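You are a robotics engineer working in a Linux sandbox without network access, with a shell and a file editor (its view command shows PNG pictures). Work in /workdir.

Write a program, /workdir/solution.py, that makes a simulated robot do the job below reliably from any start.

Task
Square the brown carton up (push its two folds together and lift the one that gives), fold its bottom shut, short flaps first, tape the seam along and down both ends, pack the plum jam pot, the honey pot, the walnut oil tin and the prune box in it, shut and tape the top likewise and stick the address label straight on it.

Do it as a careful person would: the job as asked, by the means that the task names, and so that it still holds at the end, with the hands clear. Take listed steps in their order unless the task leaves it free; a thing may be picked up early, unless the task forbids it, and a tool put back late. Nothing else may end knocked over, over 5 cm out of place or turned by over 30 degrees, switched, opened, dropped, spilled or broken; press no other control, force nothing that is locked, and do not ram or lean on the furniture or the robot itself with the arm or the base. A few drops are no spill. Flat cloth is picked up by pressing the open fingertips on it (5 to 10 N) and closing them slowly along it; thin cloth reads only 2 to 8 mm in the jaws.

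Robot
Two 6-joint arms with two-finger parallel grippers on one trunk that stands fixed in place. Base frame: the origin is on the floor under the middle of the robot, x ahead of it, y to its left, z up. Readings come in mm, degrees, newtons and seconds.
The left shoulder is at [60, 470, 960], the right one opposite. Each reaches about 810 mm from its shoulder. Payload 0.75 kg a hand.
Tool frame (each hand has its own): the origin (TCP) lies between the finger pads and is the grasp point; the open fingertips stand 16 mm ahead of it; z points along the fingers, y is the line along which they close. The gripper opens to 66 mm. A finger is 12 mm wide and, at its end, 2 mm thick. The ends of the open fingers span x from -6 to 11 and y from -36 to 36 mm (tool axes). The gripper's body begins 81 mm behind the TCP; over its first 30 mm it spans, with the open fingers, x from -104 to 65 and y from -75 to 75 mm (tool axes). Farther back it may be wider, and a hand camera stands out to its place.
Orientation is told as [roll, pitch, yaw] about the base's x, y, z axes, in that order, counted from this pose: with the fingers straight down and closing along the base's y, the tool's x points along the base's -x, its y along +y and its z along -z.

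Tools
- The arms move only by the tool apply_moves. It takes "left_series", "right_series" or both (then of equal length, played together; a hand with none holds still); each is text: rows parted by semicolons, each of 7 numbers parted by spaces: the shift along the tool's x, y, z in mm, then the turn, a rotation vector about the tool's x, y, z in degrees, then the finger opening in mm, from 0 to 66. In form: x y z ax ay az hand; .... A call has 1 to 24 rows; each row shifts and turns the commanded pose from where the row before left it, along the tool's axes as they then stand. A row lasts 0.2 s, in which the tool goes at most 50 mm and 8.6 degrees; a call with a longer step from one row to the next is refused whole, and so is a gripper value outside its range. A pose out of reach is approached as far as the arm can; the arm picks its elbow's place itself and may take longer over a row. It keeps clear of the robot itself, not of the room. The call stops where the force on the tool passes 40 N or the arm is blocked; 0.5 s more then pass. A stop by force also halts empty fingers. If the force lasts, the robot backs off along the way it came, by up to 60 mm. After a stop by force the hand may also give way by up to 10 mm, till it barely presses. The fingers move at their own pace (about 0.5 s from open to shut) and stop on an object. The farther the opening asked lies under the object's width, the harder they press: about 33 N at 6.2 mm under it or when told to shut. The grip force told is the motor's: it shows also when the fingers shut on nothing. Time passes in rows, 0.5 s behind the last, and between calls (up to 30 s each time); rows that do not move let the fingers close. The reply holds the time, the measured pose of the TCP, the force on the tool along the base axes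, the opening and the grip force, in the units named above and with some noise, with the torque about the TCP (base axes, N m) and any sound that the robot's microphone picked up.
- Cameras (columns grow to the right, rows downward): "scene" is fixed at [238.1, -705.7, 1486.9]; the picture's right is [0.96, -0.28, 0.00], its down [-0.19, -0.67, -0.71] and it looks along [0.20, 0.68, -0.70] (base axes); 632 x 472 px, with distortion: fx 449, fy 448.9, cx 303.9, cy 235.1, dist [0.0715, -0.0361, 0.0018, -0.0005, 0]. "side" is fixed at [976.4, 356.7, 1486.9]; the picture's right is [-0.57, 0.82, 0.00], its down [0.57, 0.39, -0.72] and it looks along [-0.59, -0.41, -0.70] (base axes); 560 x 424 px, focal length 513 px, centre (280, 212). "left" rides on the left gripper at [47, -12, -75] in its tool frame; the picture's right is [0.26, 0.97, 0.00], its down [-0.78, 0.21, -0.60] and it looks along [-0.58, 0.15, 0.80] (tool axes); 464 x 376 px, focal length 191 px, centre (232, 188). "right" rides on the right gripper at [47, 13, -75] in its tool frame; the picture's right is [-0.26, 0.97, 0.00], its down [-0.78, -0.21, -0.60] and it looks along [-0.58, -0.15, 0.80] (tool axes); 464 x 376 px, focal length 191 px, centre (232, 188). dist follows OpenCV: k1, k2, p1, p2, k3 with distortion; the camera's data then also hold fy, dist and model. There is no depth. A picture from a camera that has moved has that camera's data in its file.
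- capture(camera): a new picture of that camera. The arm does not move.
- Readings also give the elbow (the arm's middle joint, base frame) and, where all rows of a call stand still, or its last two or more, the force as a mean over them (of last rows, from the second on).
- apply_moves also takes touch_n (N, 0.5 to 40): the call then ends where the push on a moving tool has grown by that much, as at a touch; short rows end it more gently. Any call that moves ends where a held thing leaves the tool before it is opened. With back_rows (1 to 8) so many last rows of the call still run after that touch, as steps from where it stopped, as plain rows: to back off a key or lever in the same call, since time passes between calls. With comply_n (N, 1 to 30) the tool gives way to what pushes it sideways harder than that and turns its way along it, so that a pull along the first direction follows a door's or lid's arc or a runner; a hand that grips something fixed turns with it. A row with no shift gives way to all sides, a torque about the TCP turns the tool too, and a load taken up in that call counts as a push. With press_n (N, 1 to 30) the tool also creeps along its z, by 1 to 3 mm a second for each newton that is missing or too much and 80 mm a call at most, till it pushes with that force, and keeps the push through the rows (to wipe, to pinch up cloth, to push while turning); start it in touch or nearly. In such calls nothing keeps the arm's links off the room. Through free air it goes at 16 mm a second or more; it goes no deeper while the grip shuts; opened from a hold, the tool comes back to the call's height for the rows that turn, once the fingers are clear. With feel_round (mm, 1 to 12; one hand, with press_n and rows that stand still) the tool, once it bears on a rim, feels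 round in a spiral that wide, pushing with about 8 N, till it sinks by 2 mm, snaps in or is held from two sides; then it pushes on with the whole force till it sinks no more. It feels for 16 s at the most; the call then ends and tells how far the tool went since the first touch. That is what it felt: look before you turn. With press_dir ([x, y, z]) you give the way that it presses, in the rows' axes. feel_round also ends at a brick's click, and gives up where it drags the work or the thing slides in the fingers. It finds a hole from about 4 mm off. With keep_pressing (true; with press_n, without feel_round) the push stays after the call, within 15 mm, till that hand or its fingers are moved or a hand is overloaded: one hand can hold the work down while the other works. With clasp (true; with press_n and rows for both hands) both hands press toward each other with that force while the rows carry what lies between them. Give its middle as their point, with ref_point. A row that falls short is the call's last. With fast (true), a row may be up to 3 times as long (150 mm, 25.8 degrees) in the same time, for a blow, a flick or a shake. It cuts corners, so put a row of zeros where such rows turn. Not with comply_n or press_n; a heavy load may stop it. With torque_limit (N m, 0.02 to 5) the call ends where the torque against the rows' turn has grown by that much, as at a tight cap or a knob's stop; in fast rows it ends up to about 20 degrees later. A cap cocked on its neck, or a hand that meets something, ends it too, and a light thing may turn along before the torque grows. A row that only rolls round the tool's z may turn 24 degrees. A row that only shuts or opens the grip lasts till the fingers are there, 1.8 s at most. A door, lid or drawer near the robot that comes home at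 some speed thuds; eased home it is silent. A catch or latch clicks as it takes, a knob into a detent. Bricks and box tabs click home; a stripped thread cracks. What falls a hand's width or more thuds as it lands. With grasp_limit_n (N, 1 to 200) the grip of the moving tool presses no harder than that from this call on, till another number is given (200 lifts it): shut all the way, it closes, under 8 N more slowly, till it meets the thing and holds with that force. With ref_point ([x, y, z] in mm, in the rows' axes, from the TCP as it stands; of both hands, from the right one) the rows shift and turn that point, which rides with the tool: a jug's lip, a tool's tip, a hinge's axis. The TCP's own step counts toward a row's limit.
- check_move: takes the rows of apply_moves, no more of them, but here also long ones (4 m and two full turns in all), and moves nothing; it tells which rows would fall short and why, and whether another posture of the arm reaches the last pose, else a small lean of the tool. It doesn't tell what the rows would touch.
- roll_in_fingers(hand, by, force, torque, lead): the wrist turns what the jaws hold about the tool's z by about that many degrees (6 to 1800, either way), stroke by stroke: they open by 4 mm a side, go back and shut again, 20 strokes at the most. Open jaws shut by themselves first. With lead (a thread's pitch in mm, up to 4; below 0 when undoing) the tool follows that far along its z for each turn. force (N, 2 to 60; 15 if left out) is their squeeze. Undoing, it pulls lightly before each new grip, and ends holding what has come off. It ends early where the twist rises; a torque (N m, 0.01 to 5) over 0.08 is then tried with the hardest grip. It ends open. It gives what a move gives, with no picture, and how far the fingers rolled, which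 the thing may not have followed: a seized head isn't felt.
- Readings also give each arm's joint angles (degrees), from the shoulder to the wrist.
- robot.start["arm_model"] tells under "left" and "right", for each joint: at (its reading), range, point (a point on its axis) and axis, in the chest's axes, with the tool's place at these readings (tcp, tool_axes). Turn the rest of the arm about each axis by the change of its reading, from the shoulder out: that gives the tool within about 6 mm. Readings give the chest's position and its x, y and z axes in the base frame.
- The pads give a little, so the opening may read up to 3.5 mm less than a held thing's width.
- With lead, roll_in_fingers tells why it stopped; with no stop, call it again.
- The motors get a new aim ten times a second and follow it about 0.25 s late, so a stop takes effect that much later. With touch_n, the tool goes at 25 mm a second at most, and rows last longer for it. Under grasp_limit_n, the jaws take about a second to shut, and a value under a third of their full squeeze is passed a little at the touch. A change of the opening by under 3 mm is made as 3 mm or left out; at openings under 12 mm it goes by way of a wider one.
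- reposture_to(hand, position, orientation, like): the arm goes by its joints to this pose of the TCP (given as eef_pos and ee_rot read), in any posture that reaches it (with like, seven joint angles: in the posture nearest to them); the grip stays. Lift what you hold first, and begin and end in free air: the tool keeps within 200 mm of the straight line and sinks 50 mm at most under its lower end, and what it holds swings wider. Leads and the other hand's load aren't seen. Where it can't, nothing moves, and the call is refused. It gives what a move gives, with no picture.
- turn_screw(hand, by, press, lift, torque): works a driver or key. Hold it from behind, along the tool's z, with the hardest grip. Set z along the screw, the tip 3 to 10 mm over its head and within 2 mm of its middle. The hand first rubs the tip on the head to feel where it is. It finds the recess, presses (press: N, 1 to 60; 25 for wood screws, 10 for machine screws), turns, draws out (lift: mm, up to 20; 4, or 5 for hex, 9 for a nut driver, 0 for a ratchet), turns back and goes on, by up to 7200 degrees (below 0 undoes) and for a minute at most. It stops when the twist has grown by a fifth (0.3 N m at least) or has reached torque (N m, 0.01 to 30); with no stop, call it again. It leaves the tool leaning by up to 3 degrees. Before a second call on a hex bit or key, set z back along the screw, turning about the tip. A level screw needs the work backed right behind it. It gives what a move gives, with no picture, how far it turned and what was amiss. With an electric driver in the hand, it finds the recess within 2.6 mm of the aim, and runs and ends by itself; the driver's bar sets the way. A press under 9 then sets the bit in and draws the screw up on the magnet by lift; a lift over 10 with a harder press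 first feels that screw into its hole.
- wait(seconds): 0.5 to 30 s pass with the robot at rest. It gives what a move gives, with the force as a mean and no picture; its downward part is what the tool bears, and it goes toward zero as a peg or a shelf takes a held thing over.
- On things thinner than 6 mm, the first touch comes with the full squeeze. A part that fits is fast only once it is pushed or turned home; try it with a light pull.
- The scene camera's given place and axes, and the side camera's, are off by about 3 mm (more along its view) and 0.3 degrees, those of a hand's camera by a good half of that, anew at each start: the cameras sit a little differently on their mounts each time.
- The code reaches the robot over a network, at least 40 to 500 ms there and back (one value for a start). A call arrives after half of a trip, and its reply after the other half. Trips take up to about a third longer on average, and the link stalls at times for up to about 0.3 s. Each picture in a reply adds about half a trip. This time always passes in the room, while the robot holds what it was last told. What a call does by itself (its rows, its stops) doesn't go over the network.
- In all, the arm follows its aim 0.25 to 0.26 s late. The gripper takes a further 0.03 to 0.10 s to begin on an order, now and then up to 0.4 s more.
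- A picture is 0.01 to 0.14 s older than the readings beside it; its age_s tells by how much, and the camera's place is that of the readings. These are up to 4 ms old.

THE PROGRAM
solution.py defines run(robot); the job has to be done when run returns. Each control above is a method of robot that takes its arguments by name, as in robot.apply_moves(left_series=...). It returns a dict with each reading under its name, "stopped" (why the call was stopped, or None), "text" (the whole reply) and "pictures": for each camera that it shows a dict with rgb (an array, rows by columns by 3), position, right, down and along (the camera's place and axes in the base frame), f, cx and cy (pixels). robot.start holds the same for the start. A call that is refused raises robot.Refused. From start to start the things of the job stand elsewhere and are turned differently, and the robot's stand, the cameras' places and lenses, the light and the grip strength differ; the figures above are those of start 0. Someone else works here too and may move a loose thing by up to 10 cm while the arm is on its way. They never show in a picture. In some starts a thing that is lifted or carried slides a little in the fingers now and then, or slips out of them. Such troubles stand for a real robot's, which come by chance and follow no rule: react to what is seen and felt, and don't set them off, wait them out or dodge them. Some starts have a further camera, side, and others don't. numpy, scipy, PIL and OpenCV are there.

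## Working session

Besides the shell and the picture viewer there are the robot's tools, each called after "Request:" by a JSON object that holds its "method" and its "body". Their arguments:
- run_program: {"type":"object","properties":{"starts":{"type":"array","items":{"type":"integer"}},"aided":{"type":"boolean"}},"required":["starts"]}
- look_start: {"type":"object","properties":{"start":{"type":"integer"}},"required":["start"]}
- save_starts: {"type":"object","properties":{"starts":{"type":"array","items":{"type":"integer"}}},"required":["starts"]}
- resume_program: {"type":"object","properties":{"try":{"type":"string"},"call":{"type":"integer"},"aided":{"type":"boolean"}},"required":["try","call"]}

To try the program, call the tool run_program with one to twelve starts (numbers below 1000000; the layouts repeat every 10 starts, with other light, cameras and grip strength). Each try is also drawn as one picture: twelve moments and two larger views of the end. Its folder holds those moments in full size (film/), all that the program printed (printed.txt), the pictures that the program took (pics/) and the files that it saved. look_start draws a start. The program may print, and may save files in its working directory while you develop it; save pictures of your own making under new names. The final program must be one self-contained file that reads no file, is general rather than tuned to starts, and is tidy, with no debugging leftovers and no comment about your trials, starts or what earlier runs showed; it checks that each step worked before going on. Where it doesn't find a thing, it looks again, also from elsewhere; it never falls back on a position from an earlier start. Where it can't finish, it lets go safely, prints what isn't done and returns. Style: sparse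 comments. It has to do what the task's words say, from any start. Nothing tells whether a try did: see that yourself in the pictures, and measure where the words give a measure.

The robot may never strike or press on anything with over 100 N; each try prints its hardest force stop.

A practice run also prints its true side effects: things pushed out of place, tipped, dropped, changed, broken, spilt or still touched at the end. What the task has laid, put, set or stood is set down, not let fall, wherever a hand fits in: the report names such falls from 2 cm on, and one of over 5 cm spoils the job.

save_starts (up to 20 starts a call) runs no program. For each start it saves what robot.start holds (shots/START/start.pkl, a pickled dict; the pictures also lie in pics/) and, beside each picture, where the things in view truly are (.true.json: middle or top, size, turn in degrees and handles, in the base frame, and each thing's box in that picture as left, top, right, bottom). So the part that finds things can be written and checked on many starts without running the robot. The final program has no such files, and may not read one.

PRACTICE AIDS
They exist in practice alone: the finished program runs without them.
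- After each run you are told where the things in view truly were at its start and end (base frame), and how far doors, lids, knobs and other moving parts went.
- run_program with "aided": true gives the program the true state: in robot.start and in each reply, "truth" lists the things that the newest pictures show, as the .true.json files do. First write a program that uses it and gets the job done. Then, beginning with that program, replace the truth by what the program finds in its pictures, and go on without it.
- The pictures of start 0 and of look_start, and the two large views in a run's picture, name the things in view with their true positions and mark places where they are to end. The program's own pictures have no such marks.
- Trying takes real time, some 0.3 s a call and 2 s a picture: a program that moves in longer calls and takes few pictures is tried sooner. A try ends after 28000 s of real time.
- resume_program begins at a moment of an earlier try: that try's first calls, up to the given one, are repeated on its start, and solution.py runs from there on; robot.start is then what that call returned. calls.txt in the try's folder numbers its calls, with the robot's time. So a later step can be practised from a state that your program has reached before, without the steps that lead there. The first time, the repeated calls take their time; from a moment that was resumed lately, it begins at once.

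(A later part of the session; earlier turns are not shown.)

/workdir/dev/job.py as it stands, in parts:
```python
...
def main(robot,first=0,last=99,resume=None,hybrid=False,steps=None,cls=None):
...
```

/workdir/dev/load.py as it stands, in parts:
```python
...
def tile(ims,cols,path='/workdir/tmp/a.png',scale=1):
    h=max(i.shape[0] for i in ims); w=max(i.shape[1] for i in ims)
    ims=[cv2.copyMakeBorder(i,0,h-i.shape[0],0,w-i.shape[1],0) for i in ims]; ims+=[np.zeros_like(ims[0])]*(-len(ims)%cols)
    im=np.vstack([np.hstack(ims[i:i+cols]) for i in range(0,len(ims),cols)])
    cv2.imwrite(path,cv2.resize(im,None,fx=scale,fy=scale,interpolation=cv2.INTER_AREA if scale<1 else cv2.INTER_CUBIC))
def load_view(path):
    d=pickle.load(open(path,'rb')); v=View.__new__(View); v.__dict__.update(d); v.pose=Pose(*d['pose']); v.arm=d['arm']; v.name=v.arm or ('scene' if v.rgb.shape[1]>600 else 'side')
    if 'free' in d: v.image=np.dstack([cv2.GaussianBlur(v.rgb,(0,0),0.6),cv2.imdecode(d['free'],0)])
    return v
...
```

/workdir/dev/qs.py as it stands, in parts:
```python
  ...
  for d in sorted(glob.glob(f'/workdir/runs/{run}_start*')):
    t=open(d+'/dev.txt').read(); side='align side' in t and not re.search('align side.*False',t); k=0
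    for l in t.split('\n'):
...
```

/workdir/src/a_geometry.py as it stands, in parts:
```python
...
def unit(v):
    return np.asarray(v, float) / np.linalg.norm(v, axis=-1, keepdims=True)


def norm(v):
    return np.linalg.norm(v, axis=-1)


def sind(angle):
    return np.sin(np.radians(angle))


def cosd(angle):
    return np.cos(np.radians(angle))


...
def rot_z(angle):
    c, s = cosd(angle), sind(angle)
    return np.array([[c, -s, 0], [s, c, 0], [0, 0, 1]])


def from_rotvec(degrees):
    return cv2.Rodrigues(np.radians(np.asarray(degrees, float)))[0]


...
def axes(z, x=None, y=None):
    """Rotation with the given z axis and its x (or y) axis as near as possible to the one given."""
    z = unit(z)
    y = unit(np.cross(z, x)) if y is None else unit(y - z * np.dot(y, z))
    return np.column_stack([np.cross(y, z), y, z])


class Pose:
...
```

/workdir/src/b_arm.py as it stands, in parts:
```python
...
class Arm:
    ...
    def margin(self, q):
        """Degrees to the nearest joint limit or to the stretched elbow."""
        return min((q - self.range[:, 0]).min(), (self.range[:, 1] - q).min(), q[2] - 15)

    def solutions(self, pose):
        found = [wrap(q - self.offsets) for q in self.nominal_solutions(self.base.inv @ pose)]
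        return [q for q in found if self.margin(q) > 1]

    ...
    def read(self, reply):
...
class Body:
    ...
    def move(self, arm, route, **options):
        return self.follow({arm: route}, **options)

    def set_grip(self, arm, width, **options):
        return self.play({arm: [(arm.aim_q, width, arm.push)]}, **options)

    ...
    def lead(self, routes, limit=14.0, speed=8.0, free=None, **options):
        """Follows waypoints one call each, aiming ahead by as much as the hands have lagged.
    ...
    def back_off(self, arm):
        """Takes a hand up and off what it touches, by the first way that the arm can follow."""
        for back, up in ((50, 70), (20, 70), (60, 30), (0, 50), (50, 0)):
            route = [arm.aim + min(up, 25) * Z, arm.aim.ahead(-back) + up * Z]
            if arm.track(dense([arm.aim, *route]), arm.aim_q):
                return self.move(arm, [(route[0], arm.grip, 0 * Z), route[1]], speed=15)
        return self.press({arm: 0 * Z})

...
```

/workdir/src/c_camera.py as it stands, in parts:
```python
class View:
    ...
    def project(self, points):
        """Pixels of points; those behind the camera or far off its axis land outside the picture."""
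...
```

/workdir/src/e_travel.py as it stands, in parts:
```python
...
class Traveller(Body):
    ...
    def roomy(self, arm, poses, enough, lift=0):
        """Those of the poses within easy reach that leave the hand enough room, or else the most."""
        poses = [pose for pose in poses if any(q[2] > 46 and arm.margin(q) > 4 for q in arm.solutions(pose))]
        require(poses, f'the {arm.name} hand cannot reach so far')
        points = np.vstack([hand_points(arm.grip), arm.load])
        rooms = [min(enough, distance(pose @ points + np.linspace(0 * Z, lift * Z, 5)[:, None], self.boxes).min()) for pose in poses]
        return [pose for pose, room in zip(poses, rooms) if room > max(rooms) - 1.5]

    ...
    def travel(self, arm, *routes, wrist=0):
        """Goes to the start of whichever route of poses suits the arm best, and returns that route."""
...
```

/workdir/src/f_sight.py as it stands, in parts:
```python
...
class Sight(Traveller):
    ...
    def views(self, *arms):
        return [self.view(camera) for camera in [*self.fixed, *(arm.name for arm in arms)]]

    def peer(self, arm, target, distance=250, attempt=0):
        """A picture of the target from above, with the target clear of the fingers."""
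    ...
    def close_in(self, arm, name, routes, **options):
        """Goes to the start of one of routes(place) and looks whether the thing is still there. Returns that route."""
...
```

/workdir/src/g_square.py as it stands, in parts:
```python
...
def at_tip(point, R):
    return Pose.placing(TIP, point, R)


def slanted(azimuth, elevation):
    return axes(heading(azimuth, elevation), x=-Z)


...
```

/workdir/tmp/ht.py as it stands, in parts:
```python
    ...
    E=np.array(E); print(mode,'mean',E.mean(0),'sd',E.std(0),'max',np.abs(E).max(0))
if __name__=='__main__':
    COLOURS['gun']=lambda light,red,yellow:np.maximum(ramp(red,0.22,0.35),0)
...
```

```bash
cd /workdir
cat > dev/x89.py <<'EOF'
exec(open('/workdir/dev/load.py').read())
def tumble(b,name,rng,spot):
    left=b.left; left.grip=min(OPEN,GOODS[name][1]+22); place=b.places[name]
    hold=Pose((GOODS[name][2]-6)*Z,axes(vec(-sind(10),0,-cosd(10)),x=X))
    def routes(place):
        angles=range(0,360,30) if 'pot' in name else (place.yaw,place.yaw+180)
        return [[p+70*Z,p,p+150*Z] for p in b.roomy(left,[Pose(place.p,rot_z(a))@hold for a in angles],16,120)]
    pick=b.close_in(left,name,routes)[1]
    b.lead({left:[pick+up*Z for up in (45,20,0)]}); b.set_grip(left,0); b.move(left,pick+150*Z)
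    p=vec(*spot,TABLE+125); ax=unit(np.cross(p-left.shoulder,Z)*vec(1,1,0))
    for _ in range(20):
        goal=Pose(p,from_rotvec(rng.uniform(50,62)*ax)@rot_z(rng.uniform(0,360))@pick.R)
        if any(q[4]>10 and left.margin(q)>5 for q in left.solutions(goal)): break
    b.travel(left,goal,wrist=1); b.set_grip(left,OPEN); b.move(left,left.aim+80*Z)
    b.places.pop(name); b.views()
def shots(b,name):
    t=b.known.get(name)
    if not t or t['centre'][2]<700: return
    c=vec(*t['centre']); print('DROPPED',name,t)
    for k in range(3):
        try: b.peer(b.left,c+np.random.default_rng(k).normal(size=3)*vec(25,25,0),200+35*k,k); print('SHOT',b.n,name)
        except Failure as e: print(e)
def steps(b):
    def go():
        rng=np.random.default_rng(int(os.getcwd().split('start')[-1]) if 'start' in os.getcwd() else int(time.time()*1e3)%1000)
        spots_=[(400,90),(520,130),(440,-10),(380,170)]; rng.shuffle(spots_)
        for name,s in zip(GOODS,spots_):
            try: tumble(b,name,rng,s)
            except Failure as e: print('FAIL',name,e); b.set_grip(b.left,OPEN); b.back_off(b.left)
        b.travel(b.left,at_tip(vec(340,360,1050),slanted(-20,-60))); b.views(); print('FIXED',b.n)
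        for name in GOODS: shots(b,name)
    return [('survey',b.survey),('drop',go)]
EOF
cat > solution.py <<'EOF'
exec(open('/workdir/dev/x89.py').read())
def run(robot): main(robot,steps=steps)
EOF
python -c "
import ast;ast.parse(open('/workdir/dev/x89.py').read())"
```

```text
(no output)
```

Request:
{"method": "run_program", "body": {"starts": [0,1,2,4,5,6,7,9], "aided": true}}

```text
start 0: the program ran to its end; ended at 357 s after 176 calls; force stops 0; side effects: pk honey was dropped, not set down; pk oil was dropped, not set down; pk prunes was dropped, not set down; plum jam pot was let fall 5 cm into its place; honey pot was let fall 5 cm into its place; walnut oil tin was let fall 7 cm into its place; picture: runs/089_start0/film.png
truly, at the start (base frame, mm): brown carton middle [469.0, 26.0, 742.0], turned -91.0 degrees; plum jam pot middle [469.0, 216.0, 771.0], turned -115.0 degrees; brown carton inside top [424.0, 26.0, 818.0], turned -91.0 degrees; honey pot middle [355.0, 342.0, 771.0], turned 12.0 degrees; walnut oil tin middle [372.0, 255.0, 770.0], turned -86.0 degrees; prune box middle [448.0, 350.0, 760.0], turned 174.0 degrees; address label middle [397.0, -390.0, 815.0], turned -80.0 degrees; brown carton back bottom flap middle [378.0, -123.0, 751.0], turned to 0.0 degrees (shut 90.0, open 0.0); brown carton front bottom flap middle [380.0, 27.0, 742.0], turned to 0.0 degrees (shut 90.0, open 0.0); brown carton right bottom flap middle [382.0, -159.0, 744.0], turned to -0.0 degrees (shut 90.0, open 0.0); brown carton left bottom flap middle [384.0, 62.0, 748.0], turned to 0.0 degrees (shut 90.0, open 0.0); brown carton back wall middle [467.0, -124.0, 751.0], turned to 178.0 degrees (shut 90.0, open 0.0); brown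 carton left wall middle [469.0, 61.0, 748.0], turned to 2.0 degrees (shut 90.0, open 0.0); brown carton right wall middle [467.0, -160.0, 744.0], turned to 2.0 degrees (shut 90.0, open 0.0); red tape gun middle [702.0, 214.0, 769.0], turned -85.0 degrees; brown carton left top flap middle [554.0, 60.0, 748.0], turned to 0.0 degrees (shut 90.0, open 0.0)
truly, at the end (base frame, mm): brown carton middle [469.0, 26.0, 742.0], turned -91.0 degrees; plum jam pot middle [466.0, -50.0, 784.0], turned -128.0 degrees; brown carton inside top [424.0, 26.0, 818.0], turned -91.0 degrees; honey pot middle [433.0, 83.0, 780.0], turned -85.0 degrees; walnut oil tin middle [579.0, 110.0, 778.0], turned -95.0 degrees; prune box middle [383.0, 151.0, 765.0], turned -178.0 degrees; address label middle [397.0, -390.0, 815.0], turned -80.0 degrees; brown carton left bottom flap middle [384.0, 62.0, 748.0], turned to 0.3 degrees (shut 90.0, open 0.0); brown carton left wall middle [469.0, 61.0, 748.0], turned to 2.0 degrees (shut 90.0, open 0.0); label feeder middle [422.0, -386.0, 777.0], turned -80.0 degrees; brown carton left top flap middle [554.0, 60.0, 748.0], turned to 0.4 degrees (shut 90.0, open 0.0); brown carton right bottom flap middle [382.0, -159.0, 744.0], turned to -0.0 degrees (shut 90.0, open 0.0); brown carton front bottom flap middle [380.0, 27.0, 742.0], turned to 0.0 degrees (shut 90.0, open 0.0); brown carton back bottom flap middle [378.0, -123.0, 751.0], turned to 0.0 degrees (shut 90.0, open 0.0); brown carton right wall middle [467.0, -160.0, 744.0], turned to 2.0 degrees (shut 90.0, open 0.0); brown carton front top flap middle [558.0, 25.0, 742.0], turned to -0.0 degrees (shut 90.0, open 0.0)
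truly, parts that move: brown carton back bottom flap turns from 90 (shut) to 0 (open) degrees: 0 at the start, 0 to 0 on the way, 0 at the end; brown carton front bottom flap turns from 90 (shut) to 0 (open) degrees: 0 at the start, 0 to 0 on the way, 0 at the end; brown carton right bottom flap turns from 90 (shut) to 0 (open) degrees: -0 at the start, -0 to -0 on the way, -0 at the end; brown carton left bottom flap turns from 90 (shut) to 0 (open) degrees: 0 at the start, 0 to 0.3 on the way, 0.3 at the end; brown carton back wall turns from 90 (shut) to 0 (open) degrees: 178 at the start, 178 to 178 on the way, 178 at the end; brown carton left wall turns from 90 (shut) to 0 (open) degrees: 2 at the start, 2 to 2 on the way, 2 at the end; brown carton right wall turns from 90 (shut) to 0 (open) degrees: 2 at the start, 2 to 2 on the way, 2 at the end; brown carton left top flap turns from 90 (shut) to 0 (open) degrees: 0 at the start, 0 to 0.4 on the way, 0.4 at the end
all done

start 1: the program ran to its end; ended at 308 s after 170 calls; force stops 0; side effects: pk jam was dropped, not set down; pk honey was dropped, not set down; pk oil was dropped, not set down; pk prunes was dropped, not set down; plum jam pot was let fall 6 cm into its place; honey pot was let fall 7 cm into its place; picture: runs/089_start1/film.png
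truly, at the start (base frame, mm): brown carton middle [473.0, 35.0, 742.0], turned -90.0 degrees; plum jam pot middle [363.0, 393.0, 771.0], turned -31.0 degrees; brown carton inside top [428.0, 35.0, 818.0], turned -90.0 degrees; honey pot middle [386.0, 303.0, 771.0], turned -84.0 degrees; walnut oil tin middle [534.0, 261.0, 770.0], turned -46.0 degrees; prune box middle [548.0, 369.0, 760.0], turned -64.0 degrees; address label middle [410.0, -340.0, 815.0], turned -90.0 degrees; brown carton front bottom flap middle [384.0, 35.0, 742.0], turned to 0.0 degrees (shut 90.0, open 0.0); brown carton left bottom flap middle [388.0, 70.0, 748.0], turned to 0.0 degrees (shut 90.0, open 0.0); brown carton back bottom flap middle [384.0, -115.0, 751.0], turned to 0.0 degrees (shut 90.0, open 0.0); brown carton right bottom flap middle [388.0, -150.0, 744.0], turned to -0.0 degrees (shut 90.0, open 0.0); brown carton left wall middle [473.0, 70.0, 748.0], turned to 2.0 degrees (shut 90.0, open 0.0); brown carton back wall middle [473.0, -115.0, 751.0], turned to 178.0 degrees (shut 90.0, open 0.0); brown carton right wall middle [473.0, -150.0, 744.0], turned to 2.0 degrees (shut 90.0, open 0.0); brown carton front top flap middle [562.0, 35.0, 742.0], turned to 0.0 degrees (shut 90.0, open 0.0); brown carton left top flap middle [558.0, 70.0, 748.0], turned to 0.0 degrees (shut 90.0, open 0.0)
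truly, at the end (base frame, mm): brown carton middle [473.0, 35.0, 742.0], turned -90.0 degrees; plum jam pot middle [403.0, 101.0, 774.0], turned 33.0 degrees; brown carton inside top [428.0, 35.0, 818.0], turned -90.0 degrees; honey pot middle [532.0, 118.0, 779.0], turned 77.0 degrees; walnut oil tin middle [480.0, -18.0, 783.0], turned 93.0 degrees; prune box middle [389.0, 191.0, 762.0], turned 167.0 degrees; address label middle [410.0, -340.0, 815.0], turned -90.0 degrees; label feeder middle [436.0, -340.0, 777.0], turned -90.0 degrees; brown carton left bottom flap middle [388.0, 70.0, 748.0], turned to 0.3 degrees (shut 90.0, open 0.0); brown carton left wall middle [473.0, 70.0, 748.0], turned to 2.0 degrees (shut 90.0, open 0.0); brown carton right bottom flap middle [388.0, -150.0, 744.0], turned to 0.0 degrees (shut 90.0, open 0.0); brown carton back bottom flap middle [384.0, -115.0, 751.0], turned to -0.0 degrees (shut 90.0, open 0.0); brown carton front bottom flap middle [384.0, 35.0, 742.0], turned to -0.0 degrees (shut 90.0, open 0.0); brown carton right wall middle [473.0, -150.0, 744.0], turned to 2.0 degrees (shut 90.0, open 0.0); brown carton back wall middle [473.0, -115.0, 751.0], turned to 178.0 degrees (shut 90.0, open 0.0); brown carton left top flap middle [558.0, 70.0, 748.0], turned to 0.1 degrees (shut 90.0, open 0.0)
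truly, parts that move: brown carton front bottom flap turns from 90 (shut) to 0 (open) degrees: 0 at the start, 0 to 0.1 on the way, -0 at the end; brown carton left bottom flap turns from 90 (shut) to 0 (open) degrees: 0 at the start, 0 to 0.4 on the way, 0.3 at the end; brown carton back bottom flap turns from 90 (shut) to 0 (open) degrees: 0 at the start, 0 to 0 on the way, -0 at the end; brown carton right bottom flap turns from 90 (shut) to 0 (open) degrees: -0 at the start, -0 to -0 on the way, 0 at the end; brown carton left wall turns from 90 (shut) to 0 (open) degrees: 2 at the start, 2 to 2 on the way, 2 at the end; brown carton back wall turns from 90 (shut) to 0 (open) degrees: 178 at the start, 178 to 178 on the way, 178 at the end; brown carton right wall turns from 90 (shut) to 0 (open) degrees: 2 at the start, 2 to 2 on the way, 2 at the end; brown carton front top flap turns from 90 (shut) to 0 (open) degrees: 0 at the start, 0 to 0.3 on the way, 0.2 at the end
all done

start 2: the program ran to its end; ended at 344 s after 176 calls; force stops 0; side effects: pk jam was dropped, not set down; pk honey was dropped, not set down; pk oil was dropped, not set down; pk prunes was dropped, not set down; plum jam pot was let fall 9 cm into its place; honey pot was let fall 6 cm into its place; picture: runs/089_start2/film.png
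truly, at the start (base frame, mm): brown carton middle [473.0, 35.0, 742.0], turned -90.0 degrees; plum jam pot middle [564.0, 254.0, 771.0], turned 180.0 degrees; brown carton inside top [428.0, 35.0, 818.0], turned -90.0 degrees; honey pot middle [377.0, 349.0, 771.0], turned -55.0 degrees; walnut oil tin middle [460.0, 241.0, 770.0], turned -15.0 degrees; prune box middle [555.0, 368.0, 760.0], turned 44.0 degrees; address label middle [410.0, -340.0, 815.0], turned -90.0 degrees; brown carton back bottom flap middle [384.0, -115.0, 751.0], turned to 0.0 degrees (shut 90.0, open 0.0); brown carton right bottom flap middle [388.0, -150.0, 744.0], turned to -0.0 degrees (shut 90.0, open 0.0); brown carton front bottom flap middle [384.0, 35.0, 742.0], turned to 0.0 degrees (shut 90.0, open 0.0); brown carton back wall middle [473.0, -115.0, 751.0], turned to 178.0 degrees (shut 90.0, open 0.0); brown carton left bottom flap middle [388.0, 70.0, 748.0], turned to 0.0 degrees (shut 90.0, open 0.0); brown carton right wall middle [473.0, -150.0, 744.0], turned to 2.0 degrees (shut 90.0, open 0.0); brown carton left wall middle [473.0, 70.0, 748.0], turned to 2.0 degrees (shut 90.0, open 0.0); brown carton back top flap middle [562.0, -115.0, 751.0], turned to 0.0 degrees (shut 90.0, open 0.0); brown carton right top flap middle [558.0, -150.0, 744.0], turned to -0.0 degrees (shut 90.0, open 0.0)
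truly, at the end (base frame, mm): brown carton middle [473.0, 35.0, 742.0], turned -90.0 degrees; plum jam pot middle [408.0, 212.0, 766.0], turned -166.0 degrees; brown carton inside top [428.0, 35.0, 818.0], turned -90.0 degrees; honey pot middle [449.0, -43.0, 784.0], turned 24.0 degrees; walnut oil tin middle [413.0, 63.0, 780.0], turned 161.0 degrees; prune box middle [561.0, 103.0, 771.0], turned -101.0 degrees; address label middle [410.0, -340.0, 815.0], turned -90.0 degrees; red tape gun middle [677.0, 211.0, 769.0], turned -90.0 degrees; brown carton left top flap middle [558.0, 70.0, 748.0], turned to 0.4 degrees (shut 90.0, open 0.0); brown carton left wall middle [473.0, 70.0, 748.0], turned to 2.0 degrees (shut 90.0, open 0.0); label feeder middle [436.0, -340.0, 777.0], turned -90.0 degrees; brown carton front top flap middle [562.0, 35.0, 742.0], turned to -0.0 degrees (shut 90.0, open 0.0); brown carton left bottom flap middle [388.0, 70.0, 748.0], turned to 0.1 degrees (shut 90.0, open 0.0); brown carton right bottom flap middle [388.0, -150.0, 744.0], turned to 0.2 degrees (shut 90.0, open 0.0); brown carton back bottom flap middle [384.0, -115.0, 751.0], turned to 0.0 degrees (shut 90.0, open 0.0); brown carton front bottom flap middle [384.0, 35.0, 742.0], turned to 0.3 degrees (shut 90.0, open 0.0)
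truly, parts that move: brown carton back bottom flap turns from 90 (shut) to 0 (open) degrees: 0 at the start, 0 to 0 on the way, 0 at the end; brown carton right bottom flap turns from 90 (shut) to 0 (open) degrees: -0 at the start, -0 to 0.2 on the way, 0.2 at the end; brown carton front bottom flap turns from 90 (shut) to 0 (open) degrees: 0 at the start, 0 to 0.3 on the way, 0.3 at the end; brown carton back wall turns from 90 (shut) to 0 (open) degrees: 178 at the start, 178 to 178 on the way, 178 at the end; brown carton left bottom flap turns from 90 (shut) to 0 (open) degrees: 0 at the start, -0.2 to 0.4 on the way, 0.1 at the end; brown carton right wall turns from 90 (shut) to 0 (open) degrees: 2 at the start, 2 to 2 on the way, 2 at the end; brown carton left wall turns from 90 (shut) to 0 (open) degrees: 2 at the start, 2 to 2 on the way, 2 at the end; brown carton back top flap turns from 90 (shut) to 0 (open) degrees: 0 at the start, 0 to 0 on the way, -0 at the end
all done

start 4: the program ran to its end; ended at 294 s after 176 calls; force stops 0; side effects: pk jam was dropped, not set down; pk honey was dropped, not set down; pk oil was dropped, not set down; plum jam pot was let fall 6 cm into its place; honey pot was let fall 5 cm into its place; walnut oil tin was let fall 6 cm into its place; picture: runs/089_start4/film.png
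truly, at the start (base frame, mm): brown carton middle [473.0, 35.0, 742.0], turned -90.0 degrees; plum jam pot middle [413.0, 262.0, 771.0], turned 138.0 degrees; brown carton inside top [428.0, 35.0, 818.0], turned -90.0 degrees; honey pot middle [371.0, 371.0, 771.0], turned 111.0 degrees; walnut oil tin middle [539.0, 235.0, 770.0], turned -114.0 degrees; prune box middle [555.0, 368.0, 760.0], turned -115.0 degrees; address label middle [410.0, -340.0, 815.0], turned -90.0 degrees; brown carton back bottom flap middle [384.0, -115.0, 751.0], turned to 0.0 degrees (shut 90.0, open 0.0); brown carton front bottom flap middle [384.0, 35.0, 742.0], turned to 0.0 degrees (shut 90.0, open 0.0); brown carton left bottom flap middle [388.0, 70.0, 748.0], turned to 0.0 degrees (shut 90.0, open 0.0); brown carton right bottom flap middle [388.0, -150.0, 744.0], turned to -0.0 degrees (shut 90.0, open 0.0); brown carton back wall middle [473.0, -115.0, 751.0], turned to 178.0 degrees (shut 90.0, open 0.0); brown carton left wall middle [473.0, 70.0, 748.0], turned to 2.0 degrees (shut 90.0, open 0.0); brown carton right wall middle [473.0, -150.0, 744.0], turned to 2.0 degrees (shut 90.0, open 0.0); red tape gun middle [677.0, 211.0, 769.0], turned -90.0 degrees; checked napkin middle [554.0, 655.0, 744.0], its own corners [[523.0, 707.0, 741.0], [403.0, 478.0, 749.0], [592.0, 722.0, 741.0], [720.0, 801.0, 741.0]], 65% lying open
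truly, at the end (base frame, mm): plum jam pot middle [386.0, 156.0, 776.0], turned -102.0 degrees; brown carton inside top [428.0, 35.0, 818.0], turned -90.0 degrees; honey pot middle [416.0, 74.0, 781.0], turned -180.0 degrees; walnut oil tin middle [519.0, 98.0, 784.0], turned 65.0 degrees; prune box middle [518.0, 381.0, 762.0], turned -104.0 degrees; address label middle [410.0, -340.0, 815.0], turned -90.0 degrees; label feeder middle [436.0, -340.0, 777.0], turned -90.0 degrees; checked napkin middle [554.0, 655.0, 744.0], its own corners [[523.0, 707.0, 741.0], [403.0, 478.0, 749.0], [592.0, 722.0, 741.0], [720.0, 801.0, 741.0]], 65% lying open; brown carton right bottom flap middle [388.0, -150.0, 744.0], turned to -0.0 degrees (shut 90.0, open 0.0); brown carton back bottom flap middle [384.0, -115.0, 751.0], turned to 0.0 degrees (shut 90.0, open 0.0); brown carton right wall middle [473.0, -150.0, 744.0], turned to 2.0 degrees (shut 90.0, open 0.0); brown carton back wall middle [473.0, -115.0, 751.0], turned to 178.0 degrees (shut 90.0, open 0.0); red tape gun middle [677.0, 211.0, 769.0], turned -90.0 degrees; wide iron stand middle [405.0, -525.0, 770.0], turned -90.0 degrees; brown carton right top flap middle [558.0, -150.0, 744.0], turned to -0.0 degrees (shut 90.0, open 0.0); brown carton back top flap middle [562.0, -115.0, 751.0], turned to 0.0 degrees (shut 90.0, open 0.0)
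truly, parts that move: brown carton back bottom flap turns from 90 (shut) to 0 (open) degrees: 0 at the start, 0 to 0 on the way, 0 at the end; brown carton front bottom flap turns from 90 (shut) to 0 (open) degrees: 0 at the start, 0 to 0 on the way, 0 at the end; brown carton left bottom flap turns from 90 (shut) to 0 (open) degrees: 0 at the start, 0 to 0.4 on the way, 0.3 at the end; brown carton right bottom flap turns from 90 (shut) to 0 (open) degrees: -0 at the start, -0 to -0 on the way, -0 at the end; brown carton back wall turns from 90 (shut) to 0 (open) degrees: 178 at the start, 178 to 178 on the way, 178 at the end; brown carton left wall turns from 90 (shut) to 0 (open) degrees: 2 at the start, 2 to 2 on the way, 2 at the end; brown carton right wall turns from 90 (shut) to 0 (open) degrees: 2 at the start, 2 to 2 on the way, 2 at the end; brown carton left top flap turns from 90 (shut) to 0 (open) degrees: 0 at the start, 0 to 0.3 on the way, 0.3 at the end
all done

start 5: the program ran to its end; ended at 349 s after 179 calls; force stops 0; side effects: pk jam was dropped, not set down; pk honey was dropped, not set down; pk oil was dropped, not set down; pk prunes was dropped, not set down; plum jam pot was let fall 6 cm into its place; honey pot was let fall 7 cm into its place; picture: runs/089_start5/film.png
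truly, at the start (base frame, mm): brown carton middle [432.0, 32.0, 742.0], turned -95.0 degrees; plum jam pot middle [418.0, 238.0, 771.0], turned 26.0 degrees; brown carton inside top [387.0, 36.0, 818.0], turned -95.0 degrees; honey pot middle [361.0, 328.0, 771.0], turned -90.0 degrees; walnut oil tin middle [554.0, 285.0, 770.0], turned -103.0 degrees; prune box middle [463.0, 385.0, 760.0], turned 128.0 degrees; address label middle [432.0, -349.0, 815.0], turned -84.0 degrees; brown carton back bottom flap middle [330.0, -109.0, 751.0], turned to 0.0 degrees (shut 90.0, open 0.0); brown carton back wall middle [418.0, -117.0, 751.0], turned to 178.0 degrees (shut 90.0, open 0.0); brown carton front bottom flap middle [343.0, 40.0, 742.0], turned to 0.0 degrees (shut 90.0, open 0.0); brown carton right bottom flap middle [330.0, -145.0, 744.0], turned to -0.0 degrees (shut 90.0, open 0.0); brown carton left bottom flap middle [350.0, 75.0, 748.0], turned to 0.0 degrees (shut 90.0, open 0.0); brown carton right wall middle [415.0, -152.0, 744.0], turned to 2.0 degrees (shut 90.0, open 0.0); brown carton left wall middle [435.0, 67.0, 748.0], turned to 2.0 degrees (shut 90.0, open 0.0); brown carton back top flap middle [507.0, -125.0, 751.0], turned to 0.0 degrees (shut 90.0, open 0.0); brown carton front top flap middle [520.0, 24.0, 742.0], turned to 0.0 degrees (shut 90.0, open 0.0)
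truly, at the end (base frame, mm): plum jam pot middle [426.0, 156.0, 776.0], turned 166.0 degrees; brown carton inside top [387.0, 36.0, 818.0], turned -95.0 degrees; honey pot middle [553.0, 109.0, 779.0], turned -78.0 degrees; walnut oil tin middle [456.0, -48.0, 783.0], turned -119.0 degrees; prune box middle [447.0, 64.0, 770.0], turned 69.0 degrees; address label middle [432.0, -349.0, 815.0], turned -84.0 degrees; brown carton left top flap middle [520.0, 59.0, 748.0], turned to 0.4 degrees (shut 90.0, open 0.0); brown carton left wall middle [435.0, 67.0, 748.0], turned to 2.0 degrees (shut 90.0, open 0.0); brown carton front top flap middle [520.0, 24.0, 742.0], turned to 0.0 degrees (shut 90.0, open 0.0); brown carton left bottom flap middle [350.0, 74.0, 748.0], turned to 0.0 degrees (shut 90.0, open 0.0); label feeder middle [458.0, -346.0, 777.0], turned -84.0 degrees; red tape gun middle [697.0, 223.0, 769.0], turned -85.0 degrees; brown carton front bottom flap middle [343.0, 40.0, 742.0], turned to 0.2 degrees (shut 90.0, open 0.0); brown carton right bottom flap middle [330.0, -145.0, 744.0], turned to 0.0 degrees (shut 90.0, open 0.0); brown carton back bottom flap middle [330.0, -109.0, 751.0], turned to 0.0 degrees (shut 90.0, open 0.0); brown carton back wall middle [418.0, -118.0, 751.0], turned to 178.0 degrees (shut 90.0, open 0.0)
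truly, parts that move: brown carton back bottom flap turns from 90 (shut) to 0 (open) degrees: 0 at the start, 0 to 0 on the way, 0 at the end; brown carton back wall turns from 90 (shut) to 0 (open) degrees: 178 at the start, 178 to 178 on the way, 178 at the end; brown carton front bottom flap turns from 90 (shut) to 0 (open) degrees: 0 at the start, 0 to 0.2 on the way, 0.2 at the end; brown carton right bottom flap turns from 90 (shut) to 0 (open) degrees: -0 at the start, -0 to -0 on the way, 0 at the end; brown carton left bottom flap turns from 90 (shut) to 0 (open) degrees: 0 at the start, 0 to 0 on the way, 0 at the end; brown carton right wall turns from 90 (shut) to 0 (open) degrees: 2 at the start, 2 to 2 on the way, 2 at the end; brown carton left wall turns from 90 (shut) to 0 (open) degrees: 2 at the start, 2 to 2 on the way, 2 at the end; brown carton back top flap turns from 90 (shut) to 0 (open) degrees: 0 at the start, 0 to 0.1 on the way, 0.1 at the end
all done

start 6: the program ran to its end; ended at 297 s after 172 calls; force stops 0; side effects: pk jam was dropped, not set down; pk honey was dropped, not set down; pk oil was dropped, not set down; pk prunes was dropped, not set down; plum jam pot was let fall 5 cm into its place; honey pot was let fall 7 cm into its place; picture: runs/089_start6/film.png
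truly, at the start (base frame, mm): brown carton middle [437.0, 58.0, 742.0], turned -84.0 degrees; plum jam pot middle [438.0, 317.0, 771.0], turned -175.0 degrees; brown carton inside top [392.0, 54.0, 818.0], turned -84.0 degrees; honey pot middle [326.0, 291.0, 771.0], turned -158.0 degrees; walnut oil tin middle [502.0, 234.0, 770.0], turned -131.0 degrees; prune box middle [528.0, 382.0, 760.0], turned 49.0 degrees; address label middle [413.0, -366.0, 815.0], turned -73.0 degrees; brown carton back bottom flap middle [364.0, -100.0, 751.0], turned to 0.0 degrees (shut 90.0, open 0.0); brown carton right bottom flap middle [372.0, -135.0, 744.0], turned to -0.0 degrees (shut 90.0, open 0.0); brown carton back wall middle [453.0, -91.0, 751.0], turned to 178.0 degrees (shut 90.0, open 0.0); brown carton front bottom flap middle [348.0, 49.0, 742.0], turned to 0.0 degrees (shut 90.0, open 0.0); brown carton right wall middle [457.0, -126.0, 744.0], turned to 2.0 degrees (shut 90.0, open 0.0); brown carton left bottom flap middle [348.0, 84.0, 748.0], turned to 0.0 degrees (shut 90.0, open 0.0); brown carton left wall middle [433.0, 93.0, 748.0], turned to 2.0 degrees (shut 90.0, open 0.0); brown carton back top flap middle [541.0, -81.0, 751.0], turned to 0.0 degrees (shut 90.0, open 0.0); brown carton right top flap middle [541.0, -116.0, 744.0], turned to -0.0 degrees (shut 90.0, open 0.0)
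truly, at the end (base frame, mm): brown carton middle [437.0, 58.0, 742.0], turned -84.0 degrees; plum jam pot middle [419.0, 39.0, 783.0], turned -31.0 degrees; brown carton inside top [392.0, 54.0, 818.0], turned -84.0 degrees; honey pot middle [432.0, 141.0, 779.0], turned -16.0 degrees; walnut oil tin middle [573.0, 140.0, 776.0], turned -96.0 degrees; prune box middle [491.0, -31.0, 773.0], turned 83.0 degrees; address label middle [413.0, -366.0, 815.0], turned -73.0 degrees; brown carton left wall middle [433.0, 93.0, 748.0], turned to 2.0 degrees (shut 90.0, open 0.0); brown carton left top flap middle [517.0, 102.0, 748.0], turned to 0.4 degrees (shut 90.0, open 0.0); brown carton front top flap middle [525.0, 68.0, 742.0], turned to 0.0 degrees (shut 90.0, open 0.0); brown carton left bottom flap middle [348.0, 84.0, 748.0], turned to 0.0 degrees (shut 90.0, open 0.0); brown carton front bottom flap middle [348.0, 49.0, 742.0], turned to 0.2 degrees (shut 90.0, open 0.0); brown carton back wall middle [453.0, -91.0, 751.0], turned to 178.0 degrees (shut 90.0, open 0.0); brown carton back top flap middle [541.0, -81.0, 751.0], turned to 0.5 degrees (shut 90.0, open 0.0); label feeder middle [438.0, -358.0, 777.0], turned -73.0 degrees; brown carton back bottom flap middle [364.0, -100.0, 751.0], turned to 0.0 degrees (shut 90.0, open 0.0)
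truly, parts that move: brown carton back bottom flap turns from 90 (shut) to 0 (open) degrees: 0 at the start, 0 to 0 on the way, 0 at the end; brown carton right bottom flap turns from 90 (shut) to 0 (open) degrees: -0 at the start, -0 to 0.1 on the way, 0.1 at the end; brown carton back wall turns from 90 (shut) to 0 (open) degrees: 178 at the start, 178 to 178 on the way, 178 at the end; brown carton front bottom flap turns from 90 (shut) to 0 (open) degrees: 0 at the start, 0 to 0.2 on the way, 0.2 at the end; brown carton right wall turns from 90 (shut) to 0 (open) degrees: 2 at the start, 2 to 2 on the way, 2 at the end; brown carton left bottom flap turns from 90 (shut) to 0 (open) degrees: 0 at the start, 0 to 0 on the way, 0 at the end; brown carton left wall turns from 90 (shut) to 0 (open) degrees: 2 at the start, 2 to 2 on the way, 2 at the end; brown carton back top flap turns from 90 (shut) to 0 (open) degrees: 0 at the start, 0 to 0.5 on the way, 0.5 at the end
all done

start 7: the program ran to its end; ended at 304 s after 175 calls; force stops 0; side effects: pk honey was dropped, not set down; pk oil was dropped, not set down; pk prunes was dropped, not set down; honey pot was let fall 7 cm into its place; walnut oil tin was let fall 9 cm into its place; prune box was let fall 8 cm into its place; picture: runs/089_start7/film.png
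truly, at the start (base frame, mm): brown carton middle [475.0, -4.0, 742.0], turned -83.0 degrees; plum jam pot middle [358.0, 233.0, 771.0], turned -127.0 degrees; brown carton inside top [431.0, -9.0, 818.0], turned -83.0 degrees; honey pot middle [412.0, 340.0, 771.0], turned 138.0 degrees; walnut oil tin middle [478.0, 235.0, 770.0], turned -14.0 degrees; prune box middle [559.0, 338.0, 760.0], turned -125.0 degrees; address label middle [496.0, -357.0, 815.0], turned -87.0 degrees; brown carton back bottom flap middle [404.0, -163.0, 751.0], turned to 0.0 degrees (shut 90.0, open 0.0); brown carton front bottom flap middle [387.0, -15.0, 742.0], turned to 0.0 degrees (shut 90.0, open 0.0); brown carton left bottom flap middle [386.0, 21.0, 748.0], turned to 0.0 degrees (shut 90.0, open 0.0); brown carton right bottom flap middle [413.0, -198.0, 744.0], turned to -0.0 degrees (shut 90.0, open 0.0); brown carton back wall middle [493.0, -153.0, 751.0], turned to 178.0 degrees (shut 90.0, open 0.0); brown carton left wall middle [471.0, 31.0, 748.0], turned to 2.0 degrees (shut 90.0, open 0.0); brown carton right wall middle [497.0, -188.0, 744.0], turned to 2.0 degrees (shut 90.0, open 0.0); brown carton left top flap middle [555.0, 41.0, 748.0], turned to 0.0 degrees (shut 90.0, open 0.0); brown carton back top flap middle [581.0, -142.0, 751.0], turned to 0.0 degrees (shut 90.0, open 0.0)
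truly, at the end (base frame, mm): plum jam pot middle [390.0, 164.0, 771.0], turned -120.0 degrees; brown carton inside top [431.0, -9.0, 818.0], turned -83.0 degrees; honey pot middle [500.0, -13.0, 783.0], turned -25.0 degrees; walnut oil tin middle [575.0, 166.0, 760.0], turned -91.0 degrees; prune box middle [522.0, 104.0, 768.0], turned 73.0 degrees; address label middle [496.0, -357.0, 815.0], turned -87.0 degrees; red tape gun middle [689.0, 220.0, 769.0], turned -89.0 degrees; brown carton left top flap middle [555.0, 41.0, 748.0], turned to 0.4 degrees (shut 90.0, open 0.0); brown carton left wall middle [471.0, 31.0, 748.0], turned to 2.0 degrees (shut 90.0, open 0.0); brown carton right bottom flap middle [413.0, -198.0, 744.0], turned to -0.0 degrees (shut 90.0, open 0.0); brown carton back bottom flap middle [405.0, -163.0, 751.0], turned to 0.0 degrees (shut 90.0, open 0.0); brown carton front top flap middle [563.0, 7.0, 742.0], turned to 0.0 degrees (shut 90.0, open 0.0); brown carton left bottom flap middle [386.0, 21.0, 748.0], turned to 0.0 degrees (shut 90.0, open 0.0); label feeder middle [522.0, -356.0, 777.0], turned -87.0 degrees; brown carton right wall middle [497.0, -188.0, 744.0], turned to 2.0 degrees (shut 90.0, open 0.0); brown carton back wall middle [493.0, -153.0, 751.0], turned to 178.0 degrees (shut 90.0, open 0.0)
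truly, parts that move: brown carton back bottom flap turns from 90 (shut) to 0 (open) degrees: 0 at the start, 0 to 0 on the way, 0 at the end; brown carton front bottom flap turns from 90 (shut) to 0 (open) degrees: 0 at the start, 0 to 0.1 on the way, 0.1 at the end; brown carton left bottom flap turns from 90 (shut) to 0 (open) degrees: 0 at the start, 0 to 0 on the way, 0 at the end; brown carton right bottom flap turns from 90 (shut) to 0 (open) degrees: -0 at the start, -0 to -0 on the way, -0 at the end; brown carton back wall turns from 90 (shut) to 0 (open) degrees: 178 at the start, 178 to 178 on the way, 178 at the end; brown carton left wall turns from 90 (shut) to 0 (open) degrees: 2 at the start, 2 to 2 on the way, 2 at the end; brown carton right wall turns from 90 (shut) to 0 (open) degrees: 2 at the start, 2 to 2 on the way, 2 at the end; brown carton left top flap turns from 90 (shut) to 0 (open) degrees: 0 at the start, 0 to 0.4 on the way, 0.4 at the end
all done

start 9: the program ran to its end; ended at 307 s after 174 calls; force stops 0; side effects: pk jam was dropped, not set down; pk honey was dropped, not set down; pk oil was dropped, not set down; pk prunes was dropped, not set down; plum jam pot was let fall 7 cm into its place; honey pot was let fall 7 cm into its place; picture: runs/089_start9/film.png
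truly, at the start (base frame, mm): brown carton middle [444.0, 6.0, 742.0], turned -82.0 degrees; plum jam pot middle [325.0, 234.0, 771.0], turned 32.0 degrees; brown carton inside top [400.0, 0.0, 818.0], turned -82.0 degrees; honey pot middle [423.0, 269.0, 771.0], turned -94.0 degrees; walnut oil tin middle [532.0, 248.0, 770.0], turned 94.0 degrees; prune box middle [423.0, 367.0, 760.0], turned -140.0 degrees; address label middle [530.0, -350.0, 815.0], turned -100.0 degrees; brown carton front bottom flap middle [356.0, -7.0, 742.0], turned to 0.0 degrees (shut 90.0, open 0.0); brown carton left bottom flap middle [355.0, 29.0, 748.0], turned to 0.0 degrees (shut 90.0, open 0.0); brown carton back bottom flap middle [378.0, -155.0, 751.0], turned to 0.0 degrees (shut 90.0, open 0.0); brown carton left wall middle [439.0, 41.0, 748.0], turned to 2.0 degrees (shut 90.0, open 0.0); brown carton back wall middle [466.0, -142.0, 751.0], turned to 178.0 degrees (shut 90.0, open 0.0); brown carton right bottom flap middle [387.0, -189.0, 744.0], turned to -0.0 degrees (shut 90.0, open 0.0); brown carton right wall middle [471.0, -177.0, 744.0], turned to 2.0 degrees (shut 90.0, open 0.0); brown carton front top flap middle [532.0, 19.0, 742.0], turned to 0.0 degrees (shut 90.0, open 0.0); brown carton left top flap middle [523.0, 53.0, 748.0], turned to 0.0 degrees (shut 90.0, open 0.0)
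truly, at the end (base frame, mm): brown carton middle [444.0, 6.0, 742.0], turned -82.0 degrees; plum jam pot middle [426.0, 177.0, 771.0], turned -64.0 degrees; brown carton inside top [400.0, 0.0, 818.0], turned -82.0 degrees; honey pot middle [417.0, 74.0, 780.0], turned -114.0 degrees; walnut oil tin middle [465.0, -6.0, 782.0], turned 138.0 degrees; prune box middle [603.0, 96.0, 760.0], turned 2.0 degrees; address label middle [530.0, -350.0, 815.0], turned -100.0 degrees; red tape gun middle [677.0, 216.0, 769.0], turned -85.0 degrees; brown carton left top flap middle [523.0, 53.0, 748.0], turned to 0.4 degrees (shut 90.0, open 0.0); brown carton front top flap middle [532.0, 19.0, 742.0], turned to -0.0 degrees (shut 90.0, open 0.0); brown carton left wall middle [439.0, 41.0, 748.0], turned to 2.0 degrees (shut 90.0, open 0.0); brown carton right bottom flap middle [387.0, -189.0, 745.0], turned to 0.4 degrees (shut 90.0, open 0.0); brown carton back bottom flap middle [378.0, -155.0, 751.0], turned to -0.0 degrees (shut 90.0, open 0.0); brown carton right wall middle [471.0, -177.0, 744.0], turned to 2.0 degrees (shut 90.0, open 0.0); brown carton back wall middle [466.0, -142.0, 751.0], turned to 178.0 degrees (shut 90.0, open 0.0); label feeder middle [556.0, -354.0, 777.0], turned -100.0 degrees
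truly, parts that move: brown carton front bottom flap turns from 90 (shut) to 0 (open) degrees: 0 at the start, 0 to 0.4 on the way, 0.4 at the end; brown carton left bottom flap turns from 90 (shut) to 0 (open) degrees: 0 at the start, -0.1 to 0 on the way, -0.1 at the end; brown carton back bottom flap turns from 90 (shut) to 0 (open) degrees: 0 at the start, 0 to 0 on the way, -0 at the end; brown carton left wall turns from 90 (shut) to 0 (open) degrees: 2 at the start, 2 to 2 on the way, 2 at the end; brown carton back wall turns from 90 (shut) to 0 (open) degrees: 178 at the start, 178 to 178 on the way, 178 at the end; brown carton right bottom flap turns from 90 (shut) to 0 (open) degrees: -0 at the start, -0 to 0.4 on the way, 0.4 at the end; brown carton right wall turns from 90 (shut) to 0 (open) degrees: 2 at the start, 2 to 2 on the way, 2 at the end; brown carton front top flap turns from 90 (shut) to 0 (open) degrees: 0 at the start, 0 to 0.1 on the way, -0 at the end
all done
```

```bash
cd /workdir
cat > tmp/c2.py <<'EOF'
exec(open('/workdir/dev/load.py').read())
import re,glob
S=[]
for d in sorted(glob.glob('runs/089_start*')):
    t=None
    for l in open(d+'/dev.txt'):
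        if l.startswith('DROPPED'): t=eval(l[l.index('{'):])
        if l.startswith('SHOT'): S.append((d,int(l.split()[1]),t))
pickle.dump(S,open('tmp/shots89.pkl','wb'))
if __name__=='__main__':
    ims=[]; seen=set()
    for d,n,t in S:
        if 'pot' not in t['name'] or (d,t['name']) in seen: continue
        seen.add((d,t['name']))
        v=load_view(f'{d}/v{n:04d}.pkl'); p=vec(*t['centre']); c=v.project(p); h=int(55*v.lens[0,0]/norm(v.pose.p-p))
        im=cv2.resize(cv2.getRectSubPix(v.rgb[:,:,::-1].copy(),(2*h,2*h),tuple(map(float,c))),(220,220),interpolation=cv2.INTER_CUBIC)
        cv2.putText(im,f"{d[-1]} t{t['tilt']} y{t['yaw']:.0f}",(3,14),0,0.5,(255,255,0)); ims.append(im)
    tile(ims,6)
    for d,n,t in S[::3]: print(d[-1],t['name'][:5],t['tilt'],t['foot_top_z'],end=' | ')
EOF
python tmp/c2.py
```

```text
0 plum  0 [753.0, 815.0] | 0 honey 2 [748.0, 812.0] | 0 walnu 2 [747.0, 809.0] | 0 prune 7 [740.0, 790.0] | 1 plum  92 [742.0, 806.0] | 1 honey 2 [747.0, 811.0] | 1 walnu 0 [753.0, 813.0] | 1 prune 90 [740.0, 785.0] | 2 plum  90 [730.0, 802.0] | 2 honey 0 [753.0, 815.0] | 2 walnu 2 [749.0, 812.0] | 2 prune 89 [747.0, 795.0] | 4 plum  12 [739.0, 813.0] | 4 honey 2 [749.0, 813.0] | 4 walnu 91 [748.0, 820.0] | 4 prune 90 [740.0, 785.0] | 5 plum  13 [739.0, 813.0] | 5 honey 2 [746.0, 811.0] | 5 walnu 0 [753.0, 813.0] | 5 prune 2 [749.0, 791.0] | 6 plum  2 [751.0, 815.0] | 6 honey 2 [747.0, 811.0] | 6 walnu 8 [740.0, 811.0] | 6 prune 0 [753.0, 793.0] | 7 plum  0 [740.0, 802.0] | 7 honey 2 [750.0, 815.0] | 7 walnu 90 [740.0, 780.0] | 7 prune 178 [746.0, 789.0] | 9 plum  0 [740.0, 802.0] | 9 honey 2 [747.0, 812.0] | 9 walnu 2 [750.0, 813.0] | 9 prune 180 [740.0, 780.0] | 
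```

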